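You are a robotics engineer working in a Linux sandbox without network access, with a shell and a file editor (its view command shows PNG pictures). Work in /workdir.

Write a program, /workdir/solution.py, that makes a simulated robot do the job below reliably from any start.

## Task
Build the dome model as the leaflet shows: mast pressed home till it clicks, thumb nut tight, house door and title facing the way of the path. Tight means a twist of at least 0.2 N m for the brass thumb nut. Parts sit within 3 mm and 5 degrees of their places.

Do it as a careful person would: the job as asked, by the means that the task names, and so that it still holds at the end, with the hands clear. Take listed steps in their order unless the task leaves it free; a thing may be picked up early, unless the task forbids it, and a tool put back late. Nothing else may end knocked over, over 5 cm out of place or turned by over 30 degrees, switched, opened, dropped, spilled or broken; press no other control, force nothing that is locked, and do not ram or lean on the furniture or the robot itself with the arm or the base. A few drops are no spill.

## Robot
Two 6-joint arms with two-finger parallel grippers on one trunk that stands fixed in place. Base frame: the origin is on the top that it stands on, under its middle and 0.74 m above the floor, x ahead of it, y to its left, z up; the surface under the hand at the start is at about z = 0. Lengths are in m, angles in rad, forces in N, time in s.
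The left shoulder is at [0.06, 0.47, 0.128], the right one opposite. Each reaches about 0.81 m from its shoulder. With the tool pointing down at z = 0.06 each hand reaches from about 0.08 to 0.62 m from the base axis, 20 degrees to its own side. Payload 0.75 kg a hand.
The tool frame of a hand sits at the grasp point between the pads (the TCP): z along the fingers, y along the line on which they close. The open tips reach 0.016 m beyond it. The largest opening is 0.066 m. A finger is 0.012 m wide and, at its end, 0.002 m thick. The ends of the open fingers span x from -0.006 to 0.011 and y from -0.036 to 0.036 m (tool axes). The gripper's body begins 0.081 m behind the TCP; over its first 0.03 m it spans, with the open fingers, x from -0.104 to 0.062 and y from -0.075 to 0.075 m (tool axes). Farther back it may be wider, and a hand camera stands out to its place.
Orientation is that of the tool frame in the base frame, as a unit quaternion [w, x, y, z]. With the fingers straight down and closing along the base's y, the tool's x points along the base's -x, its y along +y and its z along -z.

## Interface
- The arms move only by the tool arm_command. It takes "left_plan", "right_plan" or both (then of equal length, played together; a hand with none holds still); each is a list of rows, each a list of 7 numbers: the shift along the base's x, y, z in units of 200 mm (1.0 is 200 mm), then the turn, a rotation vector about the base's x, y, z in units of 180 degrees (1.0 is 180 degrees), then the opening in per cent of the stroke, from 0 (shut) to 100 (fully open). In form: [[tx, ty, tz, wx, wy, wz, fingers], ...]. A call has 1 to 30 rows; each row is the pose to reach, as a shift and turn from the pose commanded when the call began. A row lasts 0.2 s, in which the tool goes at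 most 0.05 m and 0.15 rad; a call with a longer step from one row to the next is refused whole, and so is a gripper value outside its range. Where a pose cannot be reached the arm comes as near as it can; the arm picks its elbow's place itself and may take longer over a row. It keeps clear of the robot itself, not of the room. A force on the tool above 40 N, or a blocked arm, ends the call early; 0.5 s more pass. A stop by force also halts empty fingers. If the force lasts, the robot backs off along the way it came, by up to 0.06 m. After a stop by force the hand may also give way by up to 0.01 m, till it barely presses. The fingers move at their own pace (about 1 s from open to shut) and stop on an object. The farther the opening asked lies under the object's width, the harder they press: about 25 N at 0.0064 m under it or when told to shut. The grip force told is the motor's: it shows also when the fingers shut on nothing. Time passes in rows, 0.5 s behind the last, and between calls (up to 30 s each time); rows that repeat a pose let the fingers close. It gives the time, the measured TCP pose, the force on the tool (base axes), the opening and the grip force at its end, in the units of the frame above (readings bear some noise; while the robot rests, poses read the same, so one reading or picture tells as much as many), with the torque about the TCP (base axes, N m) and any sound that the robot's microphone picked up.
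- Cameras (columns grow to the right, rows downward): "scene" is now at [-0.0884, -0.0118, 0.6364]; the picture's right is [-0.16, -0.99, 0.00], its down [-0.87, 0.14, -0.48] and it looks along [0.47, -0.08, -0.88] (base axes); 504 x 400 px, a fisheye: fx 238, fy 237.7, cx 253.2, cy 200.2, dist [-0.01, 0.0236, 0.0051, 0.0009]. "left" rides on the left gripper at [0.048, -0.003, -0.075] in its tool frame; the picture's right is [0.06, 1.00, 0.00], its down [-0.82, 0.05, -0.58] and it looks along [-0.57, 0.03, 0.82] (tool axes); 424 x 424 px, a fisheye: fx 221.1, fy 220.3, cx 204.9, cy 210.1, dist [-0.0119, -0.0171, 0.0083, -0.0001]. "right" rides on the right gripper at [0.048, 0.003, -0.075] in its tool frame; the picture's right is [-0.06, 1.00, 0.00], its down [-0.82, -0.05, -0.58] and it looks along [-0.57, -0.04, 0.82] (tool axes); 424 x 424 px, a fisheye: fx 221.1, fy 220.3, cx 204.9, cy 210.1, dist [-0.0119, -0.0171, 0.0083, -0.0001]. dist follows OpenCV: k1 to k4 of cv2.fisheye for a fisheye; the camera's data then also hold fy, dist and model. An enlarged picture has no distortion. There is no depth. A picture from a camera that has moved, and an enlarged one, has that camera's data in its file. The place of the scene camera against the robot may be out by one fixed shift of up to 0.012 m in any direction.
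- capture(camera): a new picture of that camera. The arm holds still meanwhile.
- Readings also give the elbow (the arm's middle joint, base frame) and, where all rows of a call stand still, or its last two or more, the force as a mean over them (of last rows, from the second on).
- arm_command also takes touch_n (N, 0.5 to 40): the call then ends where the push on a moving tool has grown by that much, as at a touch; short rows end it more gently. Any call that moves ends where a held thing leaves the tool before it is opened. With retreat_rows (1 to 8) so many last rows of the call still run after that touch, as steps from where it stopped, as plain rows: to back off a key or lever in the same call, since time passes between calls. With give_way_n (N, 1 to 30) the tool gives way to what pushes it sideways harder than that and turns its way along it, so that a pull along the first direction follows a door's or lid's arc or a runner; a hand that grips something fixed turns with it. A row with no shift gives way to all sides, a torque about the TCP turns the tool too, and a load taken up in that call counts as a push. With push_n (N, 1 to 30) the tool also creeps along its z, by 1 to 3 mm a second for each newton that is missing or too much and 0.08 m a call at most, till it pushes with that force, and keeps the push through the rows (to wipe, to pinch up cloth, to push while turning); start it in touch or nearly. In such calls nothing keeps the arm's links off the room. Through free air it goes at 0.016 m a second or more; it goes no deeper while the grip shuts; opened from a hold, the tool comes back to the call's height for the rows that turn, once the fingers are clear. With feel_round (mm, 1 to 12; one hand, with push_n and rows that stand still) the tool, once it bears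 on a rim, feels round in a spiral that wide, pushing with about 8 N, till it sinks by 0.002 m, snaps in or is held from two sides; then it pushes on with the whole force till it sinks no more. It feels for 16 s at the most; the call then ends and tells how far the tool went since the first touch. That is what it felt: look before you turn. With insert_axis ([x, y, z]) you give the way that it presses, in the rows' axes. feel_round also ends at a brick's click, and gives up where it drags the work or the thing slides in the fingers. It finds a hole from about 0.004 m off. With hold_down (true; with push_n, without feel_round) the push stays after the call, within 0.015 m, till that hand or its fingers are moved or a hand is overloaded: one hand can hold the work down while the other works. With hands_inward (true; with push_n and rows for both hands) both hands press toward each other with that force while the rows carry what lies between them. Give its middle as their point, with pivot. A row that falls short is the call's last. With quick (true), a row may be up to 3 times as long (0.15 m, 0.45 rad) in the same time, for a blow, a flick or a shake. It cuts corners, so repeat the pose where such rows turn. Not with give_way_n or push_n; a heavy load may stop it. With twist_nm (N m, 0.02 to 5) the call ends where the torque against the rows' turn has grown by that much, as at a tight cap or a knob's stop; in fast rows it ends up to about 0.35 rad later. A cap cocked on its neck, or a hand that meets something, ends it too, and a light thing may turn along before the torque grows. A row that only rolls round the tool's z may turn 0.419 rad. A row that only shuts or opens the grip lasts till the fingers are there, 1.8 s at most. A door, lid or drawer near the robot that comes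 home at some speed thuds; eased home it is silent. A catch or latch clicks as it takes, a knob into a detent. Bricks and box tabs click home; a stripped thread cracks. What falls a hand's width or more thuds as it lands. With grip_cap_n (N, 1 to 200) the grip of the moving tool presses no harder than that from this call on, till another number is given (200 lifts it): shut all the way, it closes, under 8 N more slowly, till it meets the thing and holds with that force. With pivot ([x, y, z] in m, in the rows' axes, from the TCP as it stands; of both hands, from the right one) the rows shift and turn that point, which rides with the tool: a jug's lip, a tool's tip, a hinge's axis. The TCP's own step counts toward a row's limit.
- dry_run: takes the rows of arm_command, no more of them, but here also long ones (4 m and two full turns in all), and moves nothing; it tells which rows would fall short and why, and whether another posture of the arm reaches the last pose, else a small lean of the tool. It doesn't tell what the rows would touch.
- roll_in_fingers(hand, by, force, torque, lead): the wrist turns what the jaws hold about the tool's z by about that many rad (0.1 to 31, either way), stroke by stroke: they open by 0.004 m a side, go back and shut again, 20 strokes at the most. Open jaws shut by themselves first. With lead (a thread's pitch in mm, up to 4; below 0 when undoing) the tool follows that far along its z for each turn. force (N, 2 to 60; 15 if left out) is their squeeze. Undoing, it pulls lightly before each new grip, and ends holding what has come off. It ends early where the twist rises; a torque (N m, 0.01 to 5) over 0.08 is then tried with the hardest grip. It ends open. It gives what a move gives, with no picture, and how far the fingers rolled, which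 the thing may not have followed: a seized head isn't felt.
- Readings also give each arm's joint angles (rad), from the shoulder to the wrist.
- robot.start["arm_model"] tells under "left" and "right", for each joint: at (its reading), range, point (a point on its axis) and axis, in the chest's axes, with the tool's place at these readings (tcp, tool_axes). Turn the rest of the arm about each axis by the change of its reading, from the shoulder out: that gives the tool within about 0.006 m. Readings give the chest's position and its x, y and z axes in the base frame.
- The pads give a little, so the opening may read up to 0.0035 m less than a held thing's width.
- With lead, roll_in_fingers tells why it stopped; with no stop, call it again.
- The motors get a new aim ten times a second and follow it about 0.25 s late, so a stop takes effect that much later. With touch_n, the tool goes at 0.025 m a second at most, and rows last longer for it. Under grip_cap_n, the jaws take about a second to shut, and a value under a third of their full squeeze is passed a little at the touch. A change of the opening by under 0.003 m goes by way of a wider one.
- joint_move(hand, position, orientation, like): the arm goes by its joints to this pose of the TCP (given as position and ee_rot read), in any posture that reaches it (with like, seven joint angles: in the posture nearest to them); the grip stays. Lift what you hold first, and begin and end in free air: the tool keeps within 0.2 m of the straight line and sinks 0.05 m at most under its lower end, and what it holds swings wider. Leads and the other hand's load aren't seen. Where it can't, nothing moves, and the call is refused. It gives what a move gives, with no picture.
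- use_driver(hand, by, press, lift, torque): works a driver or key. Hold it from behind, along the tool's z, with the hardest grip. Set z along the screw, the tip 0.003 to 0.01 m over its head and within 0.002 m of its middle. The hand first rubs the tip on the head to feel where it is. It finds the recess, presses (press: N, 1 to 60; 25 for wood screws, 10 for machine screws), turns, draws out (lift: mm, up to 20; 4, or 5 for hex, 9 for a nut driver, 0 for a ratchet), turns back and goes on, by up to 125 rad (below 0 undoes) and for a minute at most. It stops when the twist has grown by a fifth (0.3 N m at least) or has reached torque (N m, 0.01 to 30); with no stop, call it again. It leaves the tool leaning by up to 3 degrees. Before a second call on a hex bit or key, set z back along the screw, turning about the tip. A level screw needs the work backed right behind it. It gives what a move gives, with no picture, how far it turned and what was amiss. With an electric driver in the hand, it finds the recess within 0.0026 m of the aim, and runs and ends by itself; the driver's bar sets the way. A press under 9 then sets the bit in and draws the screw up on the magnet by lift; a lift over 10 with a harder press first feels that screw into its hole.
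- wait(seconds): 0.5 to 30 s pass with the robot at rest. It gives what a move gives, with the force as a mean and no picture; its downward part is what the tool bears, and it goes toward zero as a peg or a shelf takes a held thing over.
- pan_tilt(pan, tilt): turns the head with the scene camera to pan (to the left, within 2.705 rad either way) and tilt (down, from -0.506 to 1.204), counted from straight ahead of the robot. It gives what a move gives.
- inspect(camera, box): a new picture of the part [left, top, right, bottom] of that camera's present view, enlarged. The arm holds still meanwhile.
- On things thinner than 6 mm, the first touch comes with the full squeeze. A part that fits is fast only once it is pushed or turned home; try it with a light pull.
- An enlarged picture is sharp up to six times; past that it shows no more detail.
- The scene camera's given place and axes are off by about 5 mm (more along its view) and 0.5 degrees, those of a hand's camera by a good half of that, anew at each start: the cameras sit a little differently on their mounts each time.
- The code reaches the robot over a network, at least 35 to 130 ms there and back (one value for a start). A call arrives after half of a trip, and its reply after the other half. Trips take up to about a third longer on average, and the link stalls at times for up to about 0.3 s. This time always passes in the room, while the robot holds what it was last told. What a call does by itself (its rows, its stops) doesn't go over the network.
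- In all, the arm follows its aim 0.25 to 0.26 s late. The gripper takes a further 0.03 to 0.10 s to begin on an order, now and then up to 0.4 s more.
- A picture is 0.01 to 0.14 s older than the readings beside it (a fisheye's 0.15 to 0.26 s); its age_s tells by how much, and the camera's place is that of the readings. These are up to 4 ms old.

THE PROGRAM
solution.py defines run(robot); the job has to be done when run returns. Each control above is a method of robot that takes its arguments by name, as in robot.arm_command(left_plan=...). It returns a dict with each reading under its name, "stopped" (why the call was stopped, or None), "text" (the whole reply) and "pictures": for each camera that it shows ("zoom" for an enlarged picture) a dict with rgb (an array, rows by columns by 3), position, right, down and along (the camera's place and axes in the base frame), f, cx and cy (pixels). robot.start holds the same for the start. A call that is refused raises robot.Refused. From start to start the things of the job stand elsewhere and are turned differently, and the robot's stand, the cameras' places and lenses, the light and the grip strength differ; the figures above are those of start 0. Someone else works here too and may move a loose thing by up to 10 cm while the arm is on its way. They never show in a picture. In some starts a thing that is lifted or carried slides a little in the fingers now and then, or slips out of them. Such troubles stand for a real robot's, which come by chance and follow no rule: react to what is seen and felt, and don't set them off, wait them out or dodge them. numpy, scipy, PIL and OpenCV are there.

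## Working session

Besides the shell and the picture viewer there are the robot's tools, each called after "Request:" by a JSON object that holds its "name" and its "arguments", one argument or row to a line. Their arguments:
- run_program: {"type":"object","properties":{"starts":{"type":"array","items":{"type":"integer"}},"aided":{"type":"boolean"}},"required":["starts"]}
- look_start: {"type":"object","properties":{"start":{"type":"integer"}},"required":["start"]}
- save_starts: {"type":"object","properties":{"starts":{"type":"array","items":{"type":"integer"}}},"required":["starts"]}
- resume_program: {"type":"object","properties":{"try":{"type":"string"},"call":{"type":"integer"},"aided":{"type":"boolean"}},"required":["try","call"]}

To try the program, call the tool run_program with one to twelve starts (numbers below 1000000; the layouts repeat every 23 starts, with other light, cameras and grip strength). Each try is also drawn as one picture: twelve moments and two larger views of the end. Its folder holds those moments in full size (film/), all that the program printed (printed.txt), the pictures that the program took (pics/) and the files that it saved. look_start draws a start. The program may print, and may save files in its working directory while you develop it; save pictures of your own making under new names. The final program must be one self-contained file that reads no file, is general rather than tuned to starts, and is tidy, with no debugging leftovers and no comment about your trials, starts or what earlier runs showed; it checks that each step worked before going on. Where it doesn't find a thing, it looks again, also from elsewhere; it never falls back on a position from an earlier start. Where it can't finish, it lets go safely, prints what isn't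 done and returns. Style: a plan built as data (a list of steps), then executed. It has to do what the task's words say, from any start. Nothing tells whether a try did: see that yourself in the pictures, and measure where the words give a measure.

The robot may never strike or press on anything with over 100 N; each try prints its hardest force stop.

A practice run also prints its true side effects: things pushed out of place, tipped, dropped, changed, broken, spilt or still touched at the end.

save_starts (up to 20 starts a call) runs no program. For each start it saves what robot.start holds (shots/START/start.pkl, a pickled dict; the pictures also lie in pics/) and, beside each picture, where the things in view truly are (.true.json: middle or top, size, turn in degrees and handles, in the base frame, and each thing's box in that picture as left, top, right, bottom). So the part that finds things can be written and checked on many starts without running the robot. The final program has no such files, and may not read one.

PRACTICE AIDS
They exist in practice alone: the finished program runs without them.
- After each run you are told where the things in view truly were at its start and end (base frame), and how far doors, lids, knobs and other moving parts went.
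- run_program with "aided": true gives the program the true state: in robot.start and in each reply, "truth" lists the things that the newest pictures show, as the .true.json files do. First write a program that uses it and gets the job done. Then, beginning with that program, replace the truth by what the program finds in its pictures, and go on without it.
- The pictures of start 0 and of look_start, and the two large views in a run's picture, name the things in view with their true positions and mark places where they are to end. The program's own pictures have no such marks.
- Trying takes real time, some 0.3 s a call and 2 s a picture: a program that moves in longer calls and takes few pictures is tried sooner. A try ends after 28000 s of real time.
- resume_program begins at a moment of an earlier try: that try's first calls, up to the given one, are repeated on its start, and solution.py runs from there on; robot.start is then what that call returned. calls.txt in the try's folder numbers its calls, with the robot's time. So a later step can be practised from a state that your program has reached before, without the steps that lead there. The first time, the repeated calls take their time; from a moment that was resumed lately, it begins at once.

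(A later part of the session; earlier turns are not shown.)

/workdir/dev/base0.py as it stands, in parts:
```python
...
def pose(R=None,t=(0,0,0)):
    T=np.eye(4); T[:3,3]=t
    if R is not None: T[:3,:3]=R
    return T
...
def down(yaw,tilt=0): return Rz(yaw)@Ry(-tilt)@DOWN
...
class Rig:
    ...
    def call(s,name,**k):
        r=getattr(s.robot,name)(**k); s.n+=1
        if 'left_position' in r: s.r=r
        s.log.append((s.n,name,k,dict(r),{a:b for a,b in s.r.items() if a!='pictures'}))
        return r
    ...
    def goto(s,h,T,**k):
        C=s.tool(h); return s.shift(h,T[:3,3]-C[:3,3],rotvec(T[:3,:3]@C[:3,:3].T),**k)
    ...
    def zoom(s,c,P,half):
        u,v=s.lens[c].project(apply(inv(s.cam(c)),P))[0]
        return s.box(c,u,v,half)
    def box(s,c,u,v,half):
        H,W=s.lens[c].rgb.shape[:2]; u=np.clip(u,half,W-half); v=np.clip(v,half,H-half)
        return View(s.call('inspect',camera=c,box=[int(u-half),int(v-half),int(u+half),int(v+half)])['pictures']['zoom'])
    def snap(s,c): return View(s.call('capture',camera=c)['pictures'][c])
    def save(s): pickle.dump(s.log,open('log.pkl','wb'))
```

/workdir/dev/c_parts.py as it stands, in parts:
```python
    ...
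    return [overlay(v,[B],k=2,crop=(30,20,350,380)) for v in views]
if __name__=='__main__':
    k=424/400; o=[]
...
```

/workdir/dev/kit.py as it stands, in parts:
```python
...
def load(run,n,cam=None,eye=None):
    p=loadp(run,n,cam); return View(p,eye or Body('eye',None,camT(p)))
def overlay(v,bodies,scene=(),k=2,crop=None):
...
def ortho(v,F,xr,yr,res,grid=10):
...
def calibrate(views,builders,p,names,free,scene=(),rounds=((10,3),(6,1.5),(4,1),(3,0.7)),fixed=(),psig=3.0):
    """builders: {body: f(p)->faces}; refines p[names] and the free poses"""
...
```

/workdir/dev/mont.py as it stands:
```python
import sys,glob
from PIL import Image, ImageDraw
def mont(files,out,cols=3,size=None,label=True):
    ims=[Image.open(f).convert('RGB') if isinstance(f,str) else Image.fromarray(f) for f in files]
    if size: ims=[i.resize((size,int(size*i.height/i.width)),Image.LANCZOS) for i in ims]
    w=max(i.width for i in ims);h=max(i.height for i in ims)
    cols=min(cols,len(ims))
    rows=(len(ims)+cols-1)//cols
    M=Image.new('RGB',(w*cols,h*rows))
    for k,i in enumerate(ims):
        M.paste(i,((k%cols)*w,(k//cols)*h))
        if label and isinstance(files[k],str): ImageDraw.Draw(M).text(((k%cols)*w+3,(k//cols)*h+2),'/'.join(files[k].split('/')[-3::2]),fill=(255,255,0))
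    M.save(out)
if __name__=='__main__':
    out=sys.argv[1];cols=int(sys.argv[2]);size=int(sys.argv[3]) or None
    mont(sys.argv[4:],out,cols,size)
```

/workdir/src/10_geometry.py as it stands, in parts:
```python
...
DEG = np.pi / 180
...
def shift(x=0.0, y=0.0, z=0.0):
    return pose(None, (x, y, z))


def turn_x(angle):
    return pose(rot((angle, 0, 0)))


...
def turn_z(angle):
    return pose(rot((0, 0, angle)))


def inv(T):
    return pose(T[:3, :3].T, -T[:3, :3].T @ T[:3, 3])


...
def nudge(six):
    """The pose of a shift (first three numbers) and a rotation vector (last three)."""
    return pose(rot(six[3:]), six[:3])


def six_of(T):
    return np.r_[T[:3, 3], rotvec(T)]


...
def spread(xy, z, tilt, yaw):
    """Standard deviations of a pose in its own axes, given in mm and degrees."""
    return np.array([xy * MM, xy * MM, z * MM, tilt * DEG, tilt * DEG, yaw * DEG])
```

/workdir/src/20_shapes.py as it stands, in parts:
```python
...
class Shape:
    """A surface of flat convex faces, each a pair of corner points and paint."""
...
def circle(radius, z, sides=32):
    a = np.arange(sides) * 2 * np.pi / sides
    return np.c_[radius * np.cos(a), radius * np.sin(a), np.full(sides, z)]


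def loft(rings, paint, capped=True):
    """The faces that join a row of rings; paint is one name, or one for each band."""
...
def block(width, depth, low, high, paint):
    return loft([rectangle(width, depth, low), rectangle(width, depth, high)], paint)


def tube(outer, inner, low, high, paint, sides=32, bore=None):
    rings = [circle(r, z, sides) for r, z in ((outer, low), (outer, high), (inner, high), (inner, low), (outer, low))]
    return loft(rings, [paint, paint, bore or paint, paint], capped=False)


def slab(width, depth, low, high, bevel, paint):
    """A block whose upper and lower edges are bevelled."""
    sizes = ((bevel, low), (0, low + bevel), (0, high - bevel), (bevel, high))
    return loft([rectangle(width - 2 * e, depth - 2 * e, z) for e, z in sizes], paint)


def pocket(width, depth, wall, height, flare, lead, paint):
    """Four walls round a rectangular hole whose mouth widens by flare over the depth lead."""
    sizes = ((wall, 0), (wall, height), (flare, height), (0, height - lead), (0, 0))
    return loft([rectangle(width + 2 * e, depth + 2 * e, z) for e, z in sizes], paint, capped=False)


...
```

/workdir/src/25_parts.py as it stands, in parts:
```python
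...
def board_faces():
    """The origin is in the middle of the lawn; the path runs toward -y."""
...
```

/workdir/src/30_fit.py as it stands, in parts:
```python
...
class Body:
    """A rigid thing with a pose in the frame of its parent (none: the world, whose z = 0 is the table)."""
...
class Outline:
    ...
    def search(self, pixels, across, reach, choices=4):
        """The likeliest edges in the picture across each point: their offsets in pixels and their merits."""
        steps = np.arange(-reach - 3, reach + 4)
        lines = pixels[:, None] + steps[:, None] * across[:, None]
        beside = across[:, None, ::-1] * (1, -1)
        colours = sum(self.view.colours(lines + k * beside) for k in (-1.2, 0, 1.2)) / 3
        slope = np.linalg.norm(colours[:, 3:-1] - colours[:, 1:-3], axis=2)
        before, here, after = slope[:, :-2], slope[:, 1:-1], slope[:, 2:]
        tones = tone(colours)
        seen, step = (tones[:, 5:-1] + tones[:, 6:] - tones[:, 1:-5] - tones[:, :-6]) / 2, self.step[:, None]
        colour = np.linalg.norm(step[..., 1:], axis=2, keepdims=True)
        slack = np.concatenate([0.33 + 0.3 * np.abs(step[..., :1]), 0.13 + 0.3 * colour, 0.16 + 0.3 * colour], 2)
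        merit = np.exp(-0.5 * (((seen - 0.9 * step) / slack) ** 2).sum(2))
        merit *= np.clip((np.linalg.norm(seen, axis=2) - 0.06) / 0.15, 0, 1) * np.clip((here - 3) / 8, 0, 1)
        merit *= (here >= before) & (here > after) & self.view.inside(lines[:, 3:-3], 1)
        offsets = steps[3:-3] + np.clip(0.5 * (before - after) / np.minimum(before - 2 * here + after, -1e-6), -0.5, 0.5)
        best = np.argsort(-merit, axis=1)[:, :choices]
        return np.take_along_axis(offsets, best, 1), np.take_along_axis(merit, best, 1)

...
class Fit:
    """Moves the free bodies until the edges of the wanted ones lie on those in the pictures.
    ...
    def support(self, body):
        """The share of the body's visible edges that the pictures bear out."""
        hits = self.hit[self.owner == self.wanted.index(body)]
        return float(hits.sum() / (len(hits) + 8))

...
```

View /workdir/v/a.png

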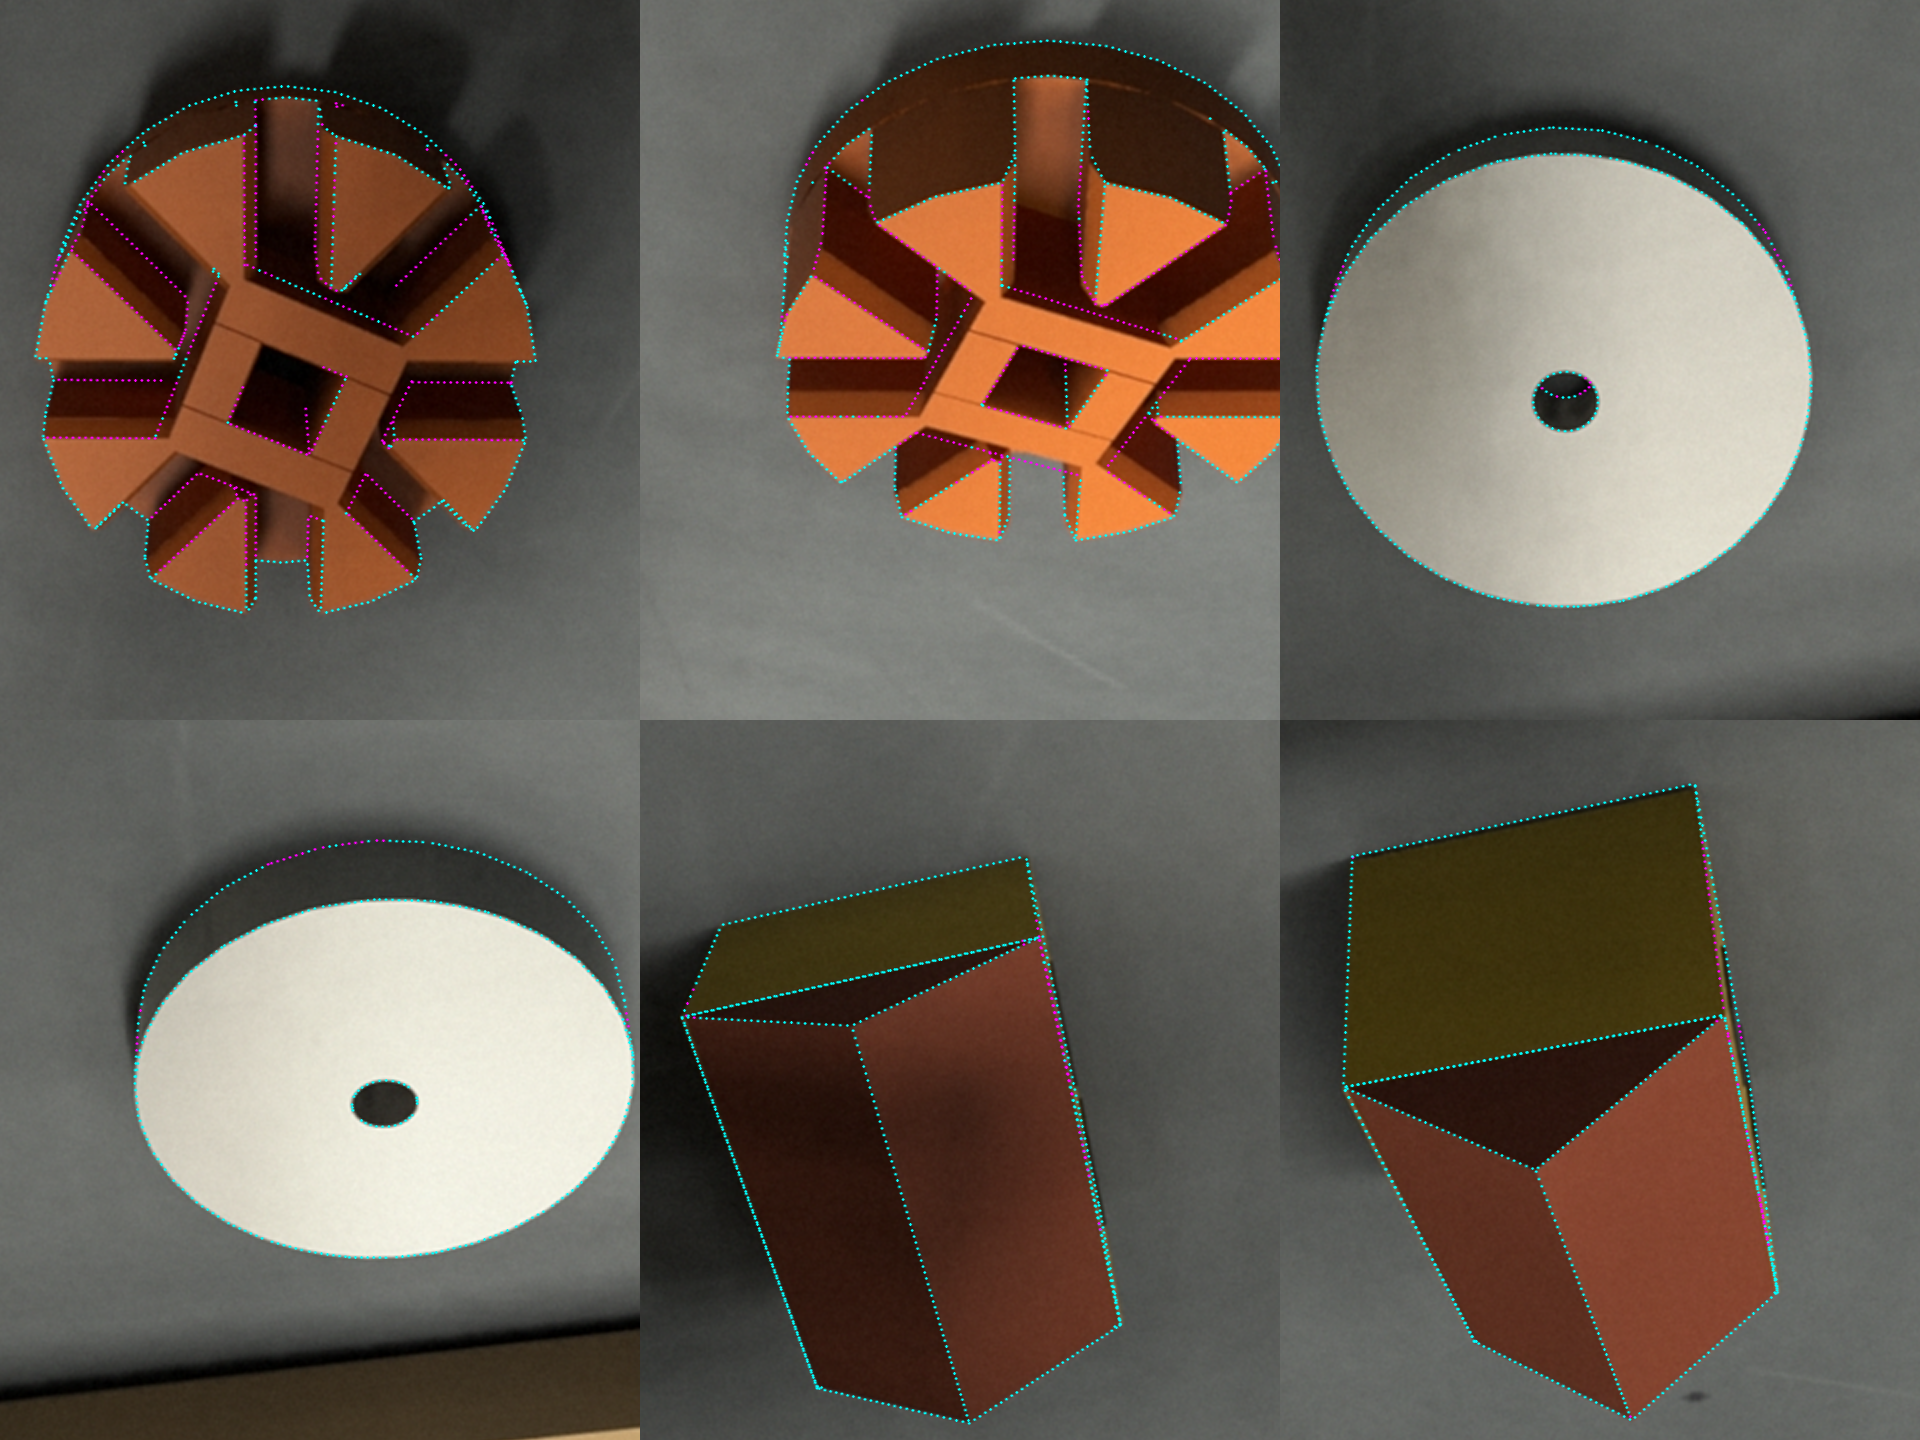

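```bash
cd /workdir; python3 - <<'EOF'
s=open('src/30_fit.py').read()
s=s.replace("""        slack = np.concatenate([0.33 + 0.3 * np.abs(step[..., :1]), 0.13 + 0.3 * colour, 0.16 + 0.3 * colour], 2)
""","""        loose = 0.3 * colour + 0.2 * np.abs(seen[..., :1])
        slack = np.concatenate([0.35 + 0.4 * np.abs(step[..., :1]) + 0 * loose, 0.12 + loose, 0.15 + loose], 2)
""")
open('src/30_fit.py','w').write(s)
EOF
cat > dev/t1.py <<'EOF'
from kit import *
B=Body('board',Shape(board_faces()),shift(0.285,-0.021,0.018)@turn_z(-173*DEG))
V={}
for run,n,cap in [(4,18,11),(6,7,6),(6,15,14),(6,22,21),(6,29,28),(6,47,46),(6,54,53),(4,4,0)]:
    v=load(run,n); T0=v.eye.T.copy(); w=load(run,cap,'left' if n==4 else None,eye=v.eye)
    f=Fit([w],[B],{v.eye:spread(6,8,3,3)},reaches=(24,12,6),tries=30); f=Fit([w,v],[B],{v.eye:spread(6,6,3,3)},reaches=(8,6,4))
    print(n,round(f.support(B),2),six_of(inv(T0)@v.eye.T)/spread(1,1,1,1)); V[n]=v
pickle.dump({n:v.eye.T for n,v in V.items()},open('/workdir/v/eyes.pkl','wb'))
R=shift(0.278,0.216,0.009)@turn_z(-92*DEG)
rib=shift(0.159,0.22,0)@turn_z(-92*DEG)@turn_x(90*DEG)@shift(0,0,0.003)
mont([ortho(V[18],R,(-170,90),(-160,160),0.4,20),ortho(V[47],R,(-170,90),(-160,160),0.4,20),ortho(V[7],rib,(-65,65),(-5,150),0.2),ortho(V[15],rib,(-65,65),(-5,150),0.2)],'/workdir/v/a.png',2)
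EOF
cd dev; python3 t1.py
```

```text
18 0.92 [-0.18 -1.44 15.54 -0.21  0.24 -0.73]
7 0.62 [ 3.36 -0.52 -7.41  0.88 -1.99  0.55]
15 0.67 [ 1.31  0.57 -8.93  0.33 -2.06  0.77]
22 0.67 [ 2.23  0.25 -5.9  -1.31 -1.56  1.51]
29 0.66 [ 1.39  3.58 -7.19 -0.41 -0.66  1.4 ]
47 0.46 [10.01  0.08 -7.24  0.91 -2.96  0.29]
54 0.55 [ 3.1  -1.41 -2.19 -1.18 -0.96  2.12]
4 0.89 [ 6.53  0.82 -3.27  0.77 -2.6   1.09]
```

View /workdir/v/a.png

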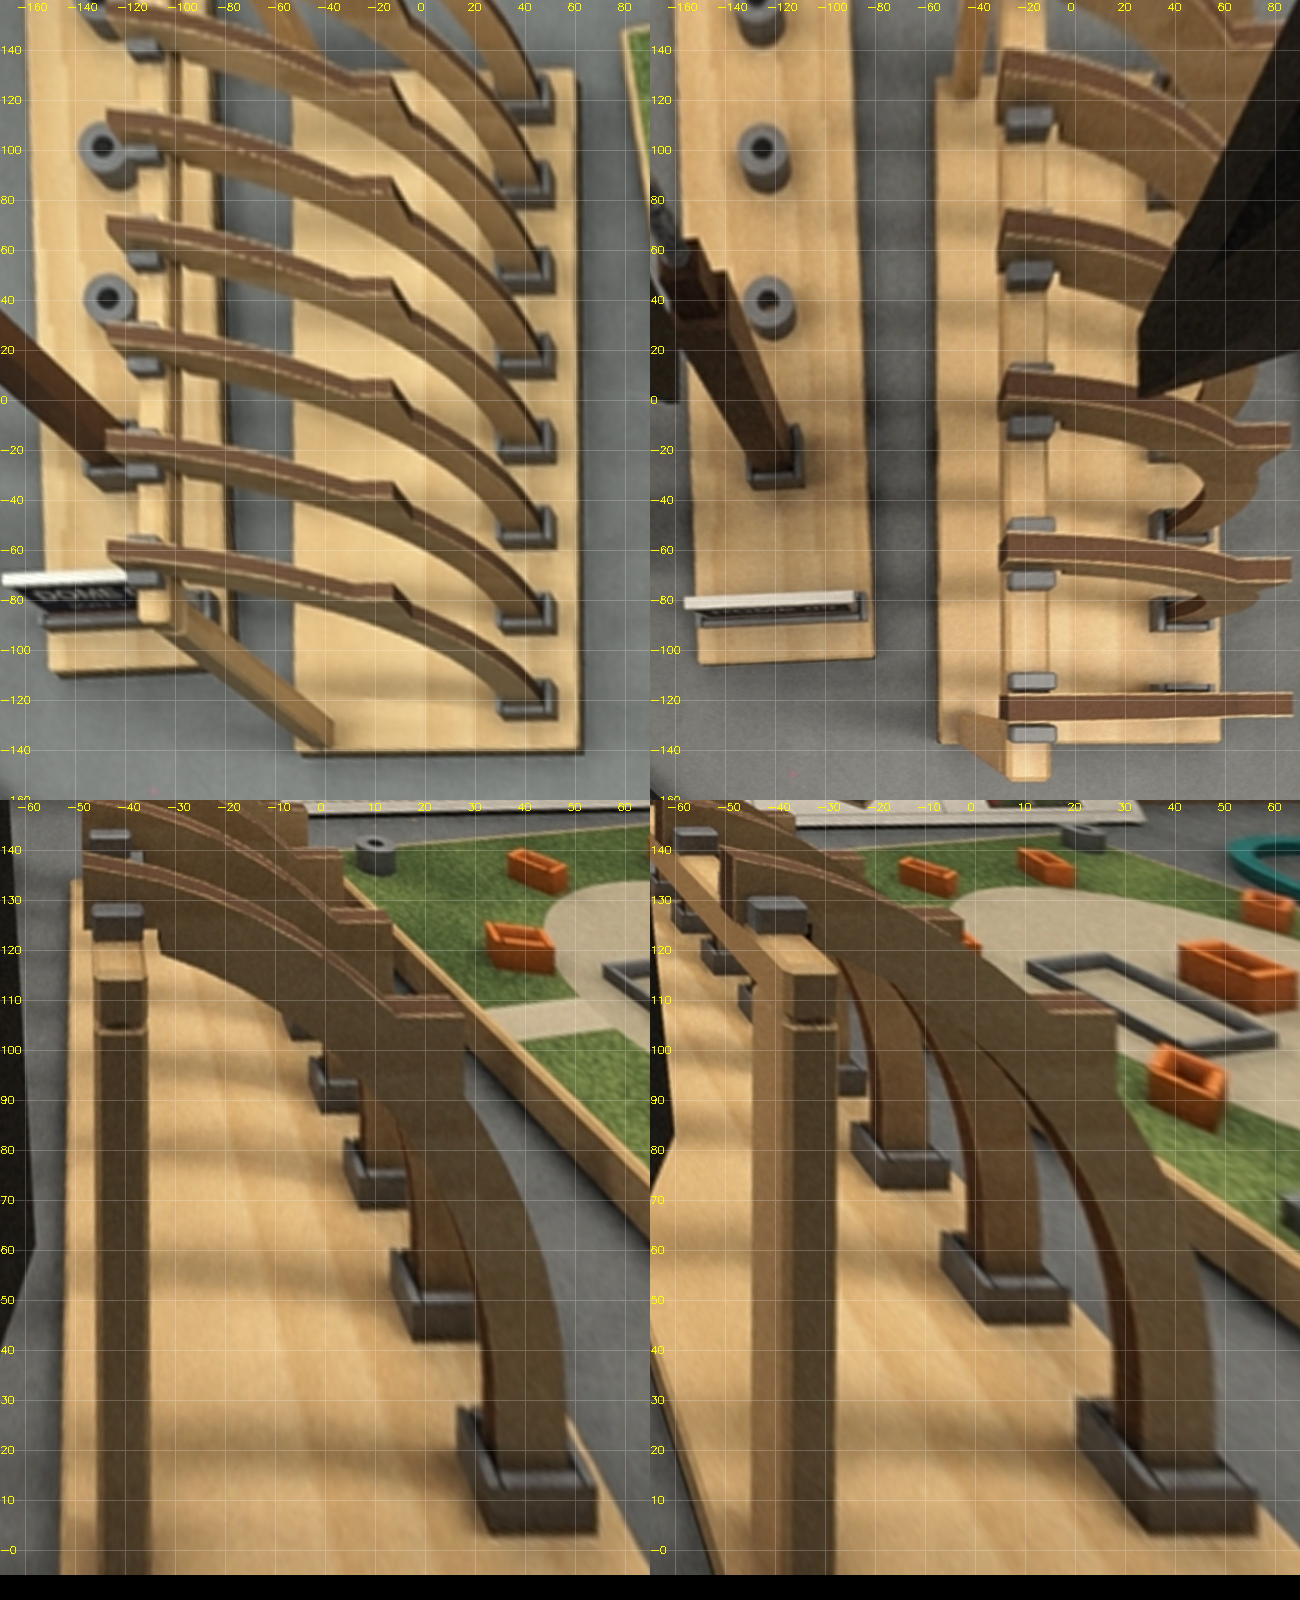

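```bash
cd /workdir; cat > dev/c_rack.py <<'EOF'
from kit import *
# rib frame: x outward with origin under the foot's middle, z up from the foot's sole
OUT=[(7,0),(7,22),(5.3,41),(1.5,56),(-4,69),(-13,83),(-28,100),(-41,111),(-56,120),(-72,126.5),(-89,131)]
INN=[(-7,0),(-7,22),(-8.5,38),(-12,52),(-16.5,63),(-24,75),(-37,90),(-49,100),(-62,107.5),(-74,112.5)]
def rib_from(out,inn,lx,lz,hz,t,hx):
    def plate(poly,edges):
        f=[([(x,s*t/2,z) for x,z in poly],'ply') for s in (-1,1)]
        for i in edges:
            (x0,z0),(x1,z1)=poly[i],poly[(i+1)%len(poly)]
            f.append(([(x0,-t/2,z0),(x1,-t/2,z1),(x1,t/2,z1),(x0,t/2,z0)],'burnt'))
        return f
    f=[]
    for i in range(9): f+=plate([inn[i],out[i],out[i+1],inn[i+1]],[3]+([1] if i!=5 else [])+([0] if i==0 else []))
    f+=plate([out[5],(out[5][0],out[6][1]),out[6]],[0,1])
    nk=(inn[9][0],hz)
    f+=plate([inn[9],out[9],nk],[2])+plate([nk,out[9],out[10],(out[10][0],hz)],[1,2,3])
    return f
def rib(p):
    out=[(p[f'ox{i}'],p[f'oz{i}']) for i in range(11)]; inn=[(p[f'ix{i}'],p[f'iz{i}']) for i in range(10)]
    return rib_from(out,inn,0,0,p['hz'],p['t'],0)
def rack(p):
    f=put(slab(p['W'],p['L'],-8,0,p['bv'],'pine'),p['cx'])
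    f+=put(slab(p['rw'],p['rl'],p['rz0'],p['rz1'],0.8,'pine'),p['rx'])
    for s in (-1,1): f+=put(block(p['pw'],p['pw'],0,p['rz0'],'pine'),p['rx'],s*p['py'])
    for k in range(8):
        y=34*(k-3.5); f+=put(pocket(p['sl'],p['sw'],p['swall'],p['sh'],1.2,3,'grey'),0,y)
        for s in (-1,1): f+=put(block(p['gl'],p['gw'],p['rz1'],p['gz'],'grey'),p['rx'],y+s*p['gy'])
    return f
def holder(p):
    f=put(slab(p['hW'],p['hL'],-8,0,p['bv'],'pine'),0,p['hc'])+pocket(p['m'],p['m'],p['mw'],p['mh'],1.2,3,'grey')
    f+=put(pocket(p['tl'],p['tw'],p['twall'],p['th'],1,2.5,'grey'),0,p['ty'])
    for k in (1,2,3): f+=put(tube(p['co'],p['ci'],0,p['ch'],'grey',24,'dark'),0,k*p['cp'])
    return f
def mast(p):
    return block(p['a'],p['a'],0,p['z1'],'walnut')+block(p['b'],p['b'],p['z1'],p['z2'],'walnut')[1:]+loft([circle(p['r'],p['z2'],24),circle(p['r'],p['z3']-p['tip'],24),circle(p['r']-p['tip'],p['z3'],24)],'steel')
def title(p):
    w,d=p['TW']/2,p['TD']/2+0.03
    return block(p['TW'],p['TD'],0,p['TH'],'white')+[([(-w+p['Te'],-d,p['Tz0']),(w-p['Te'],-d,p['Tz0']),(w-p['Te'],-d,p['Tz1']),(-w+p['Te'],-d,p['Tz1'])],'navy')]
p=dict(hz=114,t=6,W=114,L=274,bv=1,cx=-38,rw=11,rl=276,rz0=104,rz1=114,rx=-81.5,pw=10,py=133,sl=15,sw=7,swall=3.5,sh=10,gl=10,gw=4,gz=121,gy=6,
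  hW=72,hL=284,hc=60,m=15.4,mw=3,mh=12,tl=61.5,tw=5.5,twall=3,th=8,ty=-60,co=9.5,ci=4.3,ch=10,cp=60,a=14,b=9.6,z1=110,z2=128,r=3,z3=156,tip=1,TW=60,TD=4,TH=34,Te=1,Tz0=8,Tz1=33)
for i,(x,z) in enumerate(OUT): p[f'ox{i}']=x;p[f'oz{i}']=z
for i,(x,z) in enumerate(INN): p[f'ix{i}']=x;p[f'iz{i}']=z
if __name__=='__main__':
    B=Body('board',Shape(board_faces()),shift(0.285,-0.021,0.018)@turn_z(-173*DEG))
    K=Body('rack',Shape(rack(p)),shift(0.278,0.216,0.009)@turn_z(-92*DEG)@shift(0.041)); S=Shape(rib(p))
    ribs=[Body('rib',S,shift(0,0.034*(k-3.5)),K) for k in range(8)]
    H=Body('holder',Shape(holder(p)),shift(0.2,0.335,0.009)@turn_z(-90*DEG)@shift(0,0.06))
    M=Body('mast',Shape(mast(p)),None,H); Ti=Body('title',Shape(title(p)),shift(0,-0.06),H)
    allb=[B,K,*ribs,H,M,Ti]; views=[];free={}
    for run,ns in [(4,[18]),(4,[4,5]),(6,[7,8,9]),(6,[15,16,17]),(6,[22,23]),(6,[29,30,31,32]),(6,[38,39,40,41]),(6,[47]),(6,[54,55,56])]:
        E=np.eye(4) 
        for n in ns:
            v=load(run,n); T0=v.eye.T.copy(); v.eye.T=T0@E
            if n==ns[0]:
                eyes=pickle.load(open('/workdir/v/eyes.pkl','rb')); v.eye.T=eyes.get(n,T0@nudge(np.array([4,0,-7,.8,-2,.5])*spread(1,1,1,1)))
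                f=Fit([v],allb,{v.eye:spread(4,4,1.5,1.5)},reaches=(20,10,6),tries=20); E=inv(T0)@v.eye.T; eye=v.eye; free[eye]=spread(4,4,1.5,1.5)
                print(n,[round(f.support(b),2) for b in (B,K,ribs[0],H,M,Ti)])
            else: v.eye=eye
            views.append(v)
    for b in (K,H): free[b]=spread(3,0.3,0.05,1)
    free[M]=spread(0.3,0.05,1,2); free[Ti]=spread(0.3,0.05,2,1)
    for b in ribs: free[b]=spread(0.3,0.05,0.4,0.5)
    names=[n for n in p if n not in ('oz0','iz0','TW','TD','t','oz1','iz1','oz2','iz2','oz3','iz3','oz4','iz4','ox7','ix7','ox8','ix8','ox9','ix6','iz5')]
    bl={K:rack,H:holder,M:mast,Ti:title}; bl.update({b:rib for b in ribs})
    calibrate(views,bl,p,names,free,rounds=((16,6),(12,4),(8,2.5),(6,1.5),(4,1),(3,0.7)),fixed=[B],psig=2)
    for b in (K,H,M,Ti,*ribs): print(b.name,six_of(b.T)/spread(1,1,1,1))
    pickle.dump(p,open('/workdir/v/rack.pkl','wb'))
    mont([overlay(views[i],allb,k=2)[::1,::1] for i in (3,5,10,12,16,18)],'/workdir/v/a.png',3,640)
EOF
cd dev; time python3 c_rack.py
```

```text
18 [0.9, 0.89, 0.94, 0.92, 0.82, 0.86]
4 [0.84, 0.86, 0.0, 0.91, 0.83, 0.59]
7 [0.71, 0.8, 0.91, 0.26, 0.06, 0.19]
15 [0.83, 0.56, 0.87, 0.94, 0.0, 0.83]
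22 [0.82, 0.57, 0.81, 0.82, 0.77, 0.82]
29 [0.89, 0.56, 0.83, 0.82, 0.72, 0.88]
38 [0.15, 0.69, 0.05, 0.95, 0.83, 0.94]
47 [0.39, 0.87, 0.92, 0.89, 0.69, 0.91]
54 [0.68, 0.69, 0.73, 0.43, 0.0, 0.0]
rms 0.62 inl 0.63 hz=116.13(0.15) W=112.63(0.07) L=273.51(0.07) bv=0.00(0.01) cx=-38.95(0.05) rw=10.00(0.05) rl=272.40(0.11) rz0=108.47(0.06) rz1=117.97(0.06) rx=-83.32(0.06) pw=9.91(0.04) py=130.28(0.05) sl=14.90(0.08) sw=6.60(0.07) swall=3.26(0.04) sh=10.09(0.04) gl=9.87(0.06) gw=4.07(0.05) gz=123.75(0.06) gy=5.69(0.02) hW=72.35(0.04) hL=280.32(0.22) hc=59.83(0.11) m=14.81(0.08) mw=3.27(0.05) mh=15.05(0.06) tl=61.32(0.12) tw=5.16(0.09) twall=3.24(0.04) th=9.35(0.08) ty=-60.12(0.04) co=9.84(0.04) ci=4.33(0.07) ch=12.11(0.08) cp=59.92(0.05) a=14.05(0.03) b=9.03(0.06) z1=112.58(0.09) z2=127.75(0.10) r=0.87(0.05) z3=151.16(0.24) tip=2.79(0.27) TH=35.29(0.09) Te=1.96(0.06) Tz0=11.13(0.17) Tz1=33.23(0.11) ox0=6.87(0.22) ox1=6.99(0.12) ox2=5.00(0.12) ox3=0.96(0.13) ox4=-4.45(0.13) ox5=-13.40(0.12) oz5=84.83(0.23) ox6=-26.68(0.15) oz6=100.38(0.06) oz7=112.37(0.15) oz8=121.03(0.14) oz9=127.31(0.14) ox10=-90.04(0.15) oz10=131.14(0.13) ix0=-7.09(0.15) ix1=-7.36(0.10) ix2=-8.78(0.10) ix3=-12.53(0.11) ix4=-17.10(0.12) ix5=-23.94(0.14) iz6=91.03(0.21) iz7=100.74(0.18) iz8=108.38(0.17) ix9=-74.52(0.16) iz9=113.47(0.16)
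rack [276.6  174.95   7.36  -0.12   0.1  -91.99]
holder [260.28 335.72   7.56  -0.18   0.14 -90.07]
mast [ 0.33  0.05 -0.    0.16 -0.23 -0.21]
title [  0.14 -60.27   0.     0.27  -0.13   0.03]
rib [  -0.02 -119.      0.09    0.08   -0.06   -0.02]
rib [ -0.03 -85.11   0.03   0.32  -0.03  -0.49]
rib [  0.02 -51.13  -0.02   0.12  -0.06  -0.01]
rib [  0.08 -17.25  -0.03  -0.14  -0.12   0.2 ]
rib [ 0.09 16.89 -0.05 -0.01 -0.15 -0.17]
rib [ 0.07 51.02 -0.02  0.13 -0.13 -0.31]
rib [-0.08 85.06  0.01 -0.16 -0.04  0.43]
rib [  0.03 118.94  -0.01  -0.28  -0.14   0.27]
real	1m4.203s
user	1m6.844s
sys	0m2.338s
```

View /workdir/v/a.png

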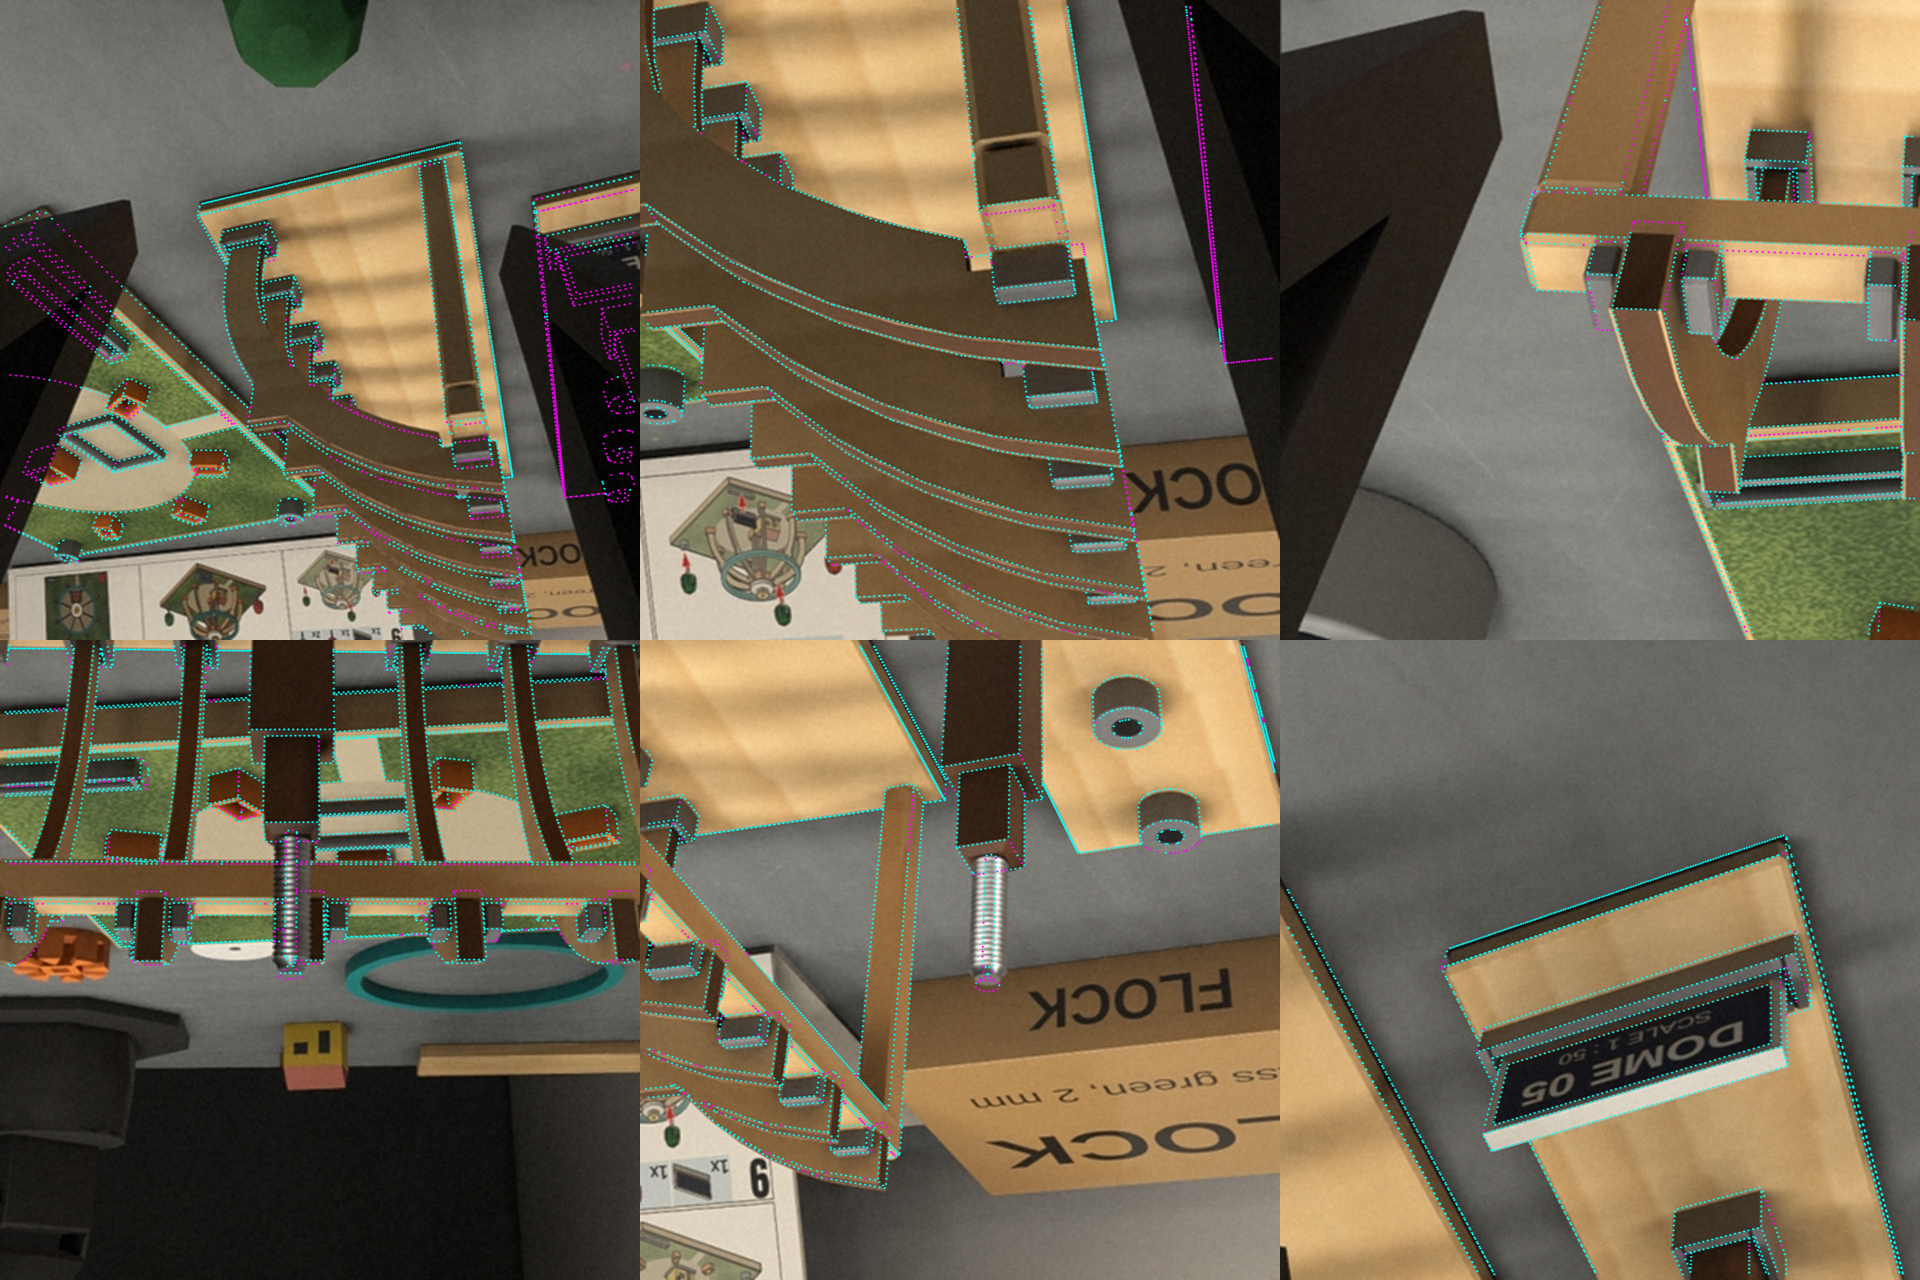

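```bash
cd /workdir; cat > dev/e1.py <<'EOF'
def run(robot):
    g=Rig(robot); t0=time.time()
    def still(h): g.call('wait',seconds=0.6)
    g.goto('left',pose(down(0),[0.3,0.42,0.28]))
    h='right'
    g.goto(h,pose(down(0),[0.2,-0.25,0.25]))
    g.goto(h,pose(down(90*D),[0.285,-0.05,0.09]))
    for gr in (100,50,0,10):
        g.shift(h,grip=gr,hold=5); still(h); print(g.n,g.r['right_finger_gap']); g.snap(h); g.box(h,205,250,100)
    g.shift(h,[0,0,0.16],grip=100)
    g.goto(h,pose(down(0),[0.45,-0.5,0.25])); still(h)
    for P,half in (([0.285,-0.021,0.02],60),([0.40,-0.27,0.005],38),([0.245,-0.535,0.005],20),([0.232,0.434,0.04],20),([0.061,0.242,0.04],20),([0.486,0.427,0.04],20)):
        g.zoom('scene',P,half); print(g.n)
    for yaw,tilt,P,d,half in [(0,0,[0.245,-0.545,0.005],0.16,35),(-40,25,[0.245,-0.545,0.005],0.16,35),(45,0,[0.40,-0.27,0.005],0.25,100),(45,25,[0.40,-0.27,0.005],0.22,100),(-10,25,[0.263,-0.48,0.02],0.17,50),(-80,20,[0.263,-0.48,0.02],0.17,50)]:
        R=down(yaw*D,tilt*D); C=pose(R)@g.mount[h]; p=np.array(P)-C[:3,2]*d-C[:3,3]
        g.goto(h,pose(R,p+[0,0,0.05])); g.goto(h,pose(R,p)); still(h); g.zoom(h,P,half); print(g.n)
    h='left'
    for yaw,tilt,P,d,half in [(-20,25,[0.486,0.427,0.04],0.19,60),(-60,35,[0.486,0.427,0.04],0.19,60)]:
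        R=down(yaw*D,tilt*D); C=pose(R)@g.mount[h]; p=np.array(P)-C[:3,2]*d-C[:3,3]
        g.goto(h,pose(R,[p[0],p[1],0.25])); g.goto(h,pose(R,p)); still(h); g.zoom(h,P,half); print(g.n);  g.shift(h,[0,0,0.12])
    g.save()
EOF
cat dev/base0.py dev/e1.py > solution.py
```

```text
(no output)
```

Request:
{"name": "run_program", "arguments": {
  "starts": [0],
  "aided": true
}}

```text
start 0: the program ran to its end; ended at 66 s after 62 calls; force stops 0; side effects: none; picture: runs/010_start0/film.png
truly, at the start (base frame, m): site board middle [0.285, -0.021, 0.018], turned -173.0 degrees; plywood rib middle [0.159, 0.22, 0.074], turned -92.0 degrees; plywood rib middle [0.193, 0.219, 0.074], turned -92.0 degrees; plywood rib middle [0.227, 0.218, 0.074], turned -92.0 degrees; plywood rib middle [0.261, 0.217, 0.074], turned -92.0 degrees; plywood rib middle [0.295, 0.216, 0.074], turned -92.0 degrees; plywood rib middle [0.329, 0.214, 0.074], turned -92.0 degrees; plywood rib middle [0.363, 0.213, 0.074], turned -92.0 degrees; plywood rib middle [0.397, 0.212, 0.074], turned -92.0 degrees; green model tree middle [0.232, 0.434, 0.038], turned 17.0 degrees; green model tree middle [0.061, 0.242, 0.038], turned 51.0 degrees; red model tree middle [0.486, 0.427, 0.038], turned 133.0 degrees; title plate middle [0.2, 0.335, 0.026], turned -90.0 degrees; model house middle [0.263, -0.48, 0.023], turned -171.0 degrees; crown hub middle [0.112, -0.226, 0.009], turned 94.0 degrees; clamp disc middle [0.215, -0.22, 0.004], turned -76.0 degrees
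truly, at the end (base frame, m): site board middle [0.285, -0.021, 0.018], turned -173.0 degrees; plywood rib middle [0.159, 0.22, 0.074], turned -92.0 degrees; plywood rib middle [0.193, 0.219, 0.074], turned -92.0 degrees; plywood rib middle [0.227, 0.218, 0.074], turned -92.0 degrees; plywood rib middle [0.261, 0.217, 0.074], turned -92.0 degrees; plywood rib middle [0.295, 0.216, 0.074], turned -92.0 degrees; plywood rib middle [0.329, 0.214, 0.074], turned -92.0 degrees; plywood rib middle [0.363, 0.213, 0.074], turned -92.0 degrees; plywood rib middle [0.397, 0.212, 0.074], turned -92.0 degrees; green model tree middle [0.232, 0.434, 0.038], turned 17.0 degrees; green model tree middle [0.061, 0.242, 0.038], turned 51.0 degrees; red model tree middle [0.486, 0.427, 0.038], turned 133.0 degrees; title plate middle [0.2, 0.335, 0.026], turned -90.0 degrees; model house middle [0.263, -0.48, 0.023], turned -171.0 degrees; crown hub middle [0.112, -0.226, 0.009], turned 94.0 degrees; clamp disc middle [0.215, -0.22, 0.004], turned -76.0 degrees
5 0.066
9 0.033
13 0.0
17 0.006
23
24
25
26
27
28
32
36
40
44
48
52
56
61
```

```bash
cd /workdir/dev; cat > t1.py <<'EOF'
from kit import *
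log=pickle.load(open(glob.glob('/workdir/runs/010_*/log.pkl')[0],'rb'))
P=[(e[0],list(e[3]['pictures'].values())[0]) for e in log if e[3].get('pictures')]
print([n for n,p in P])
def en(a): return (255*(a/255.)**0.45).astype(np.uint8)
ims=[]
for i in (0,1,3,5):
    im=cv2.resize(en(P[i][1]['rgb']),None,fx=2,fy=2,interpolation=cv2.INTER_CUBIC)
    for x in range(0,424,50):
        cv2.putText(im,str(x),(2*x,12),0,0.4,(255,0,0)); cv2.putText(im,str(x),(0,2*x),0,0.4,(255,0,0))
        for y in range(0,424,50): cv2.circle(im,(2*x,2*y),2,(255,0,0),-1)
    ims.append(im)
mont(ims,'/workdir/v/a.png',2)
mont([p['rgb'] for n,p in P[9:]],'/workdir/v/b.png',5,330)
EOF
python3 t1.py
```

```text
[6, 7, 10, 11, 14, 15, 18, 19, 23, 24, 25, 26, 27, 28, 32, 36, 40, 44, 48, 52, 56, 61]
```

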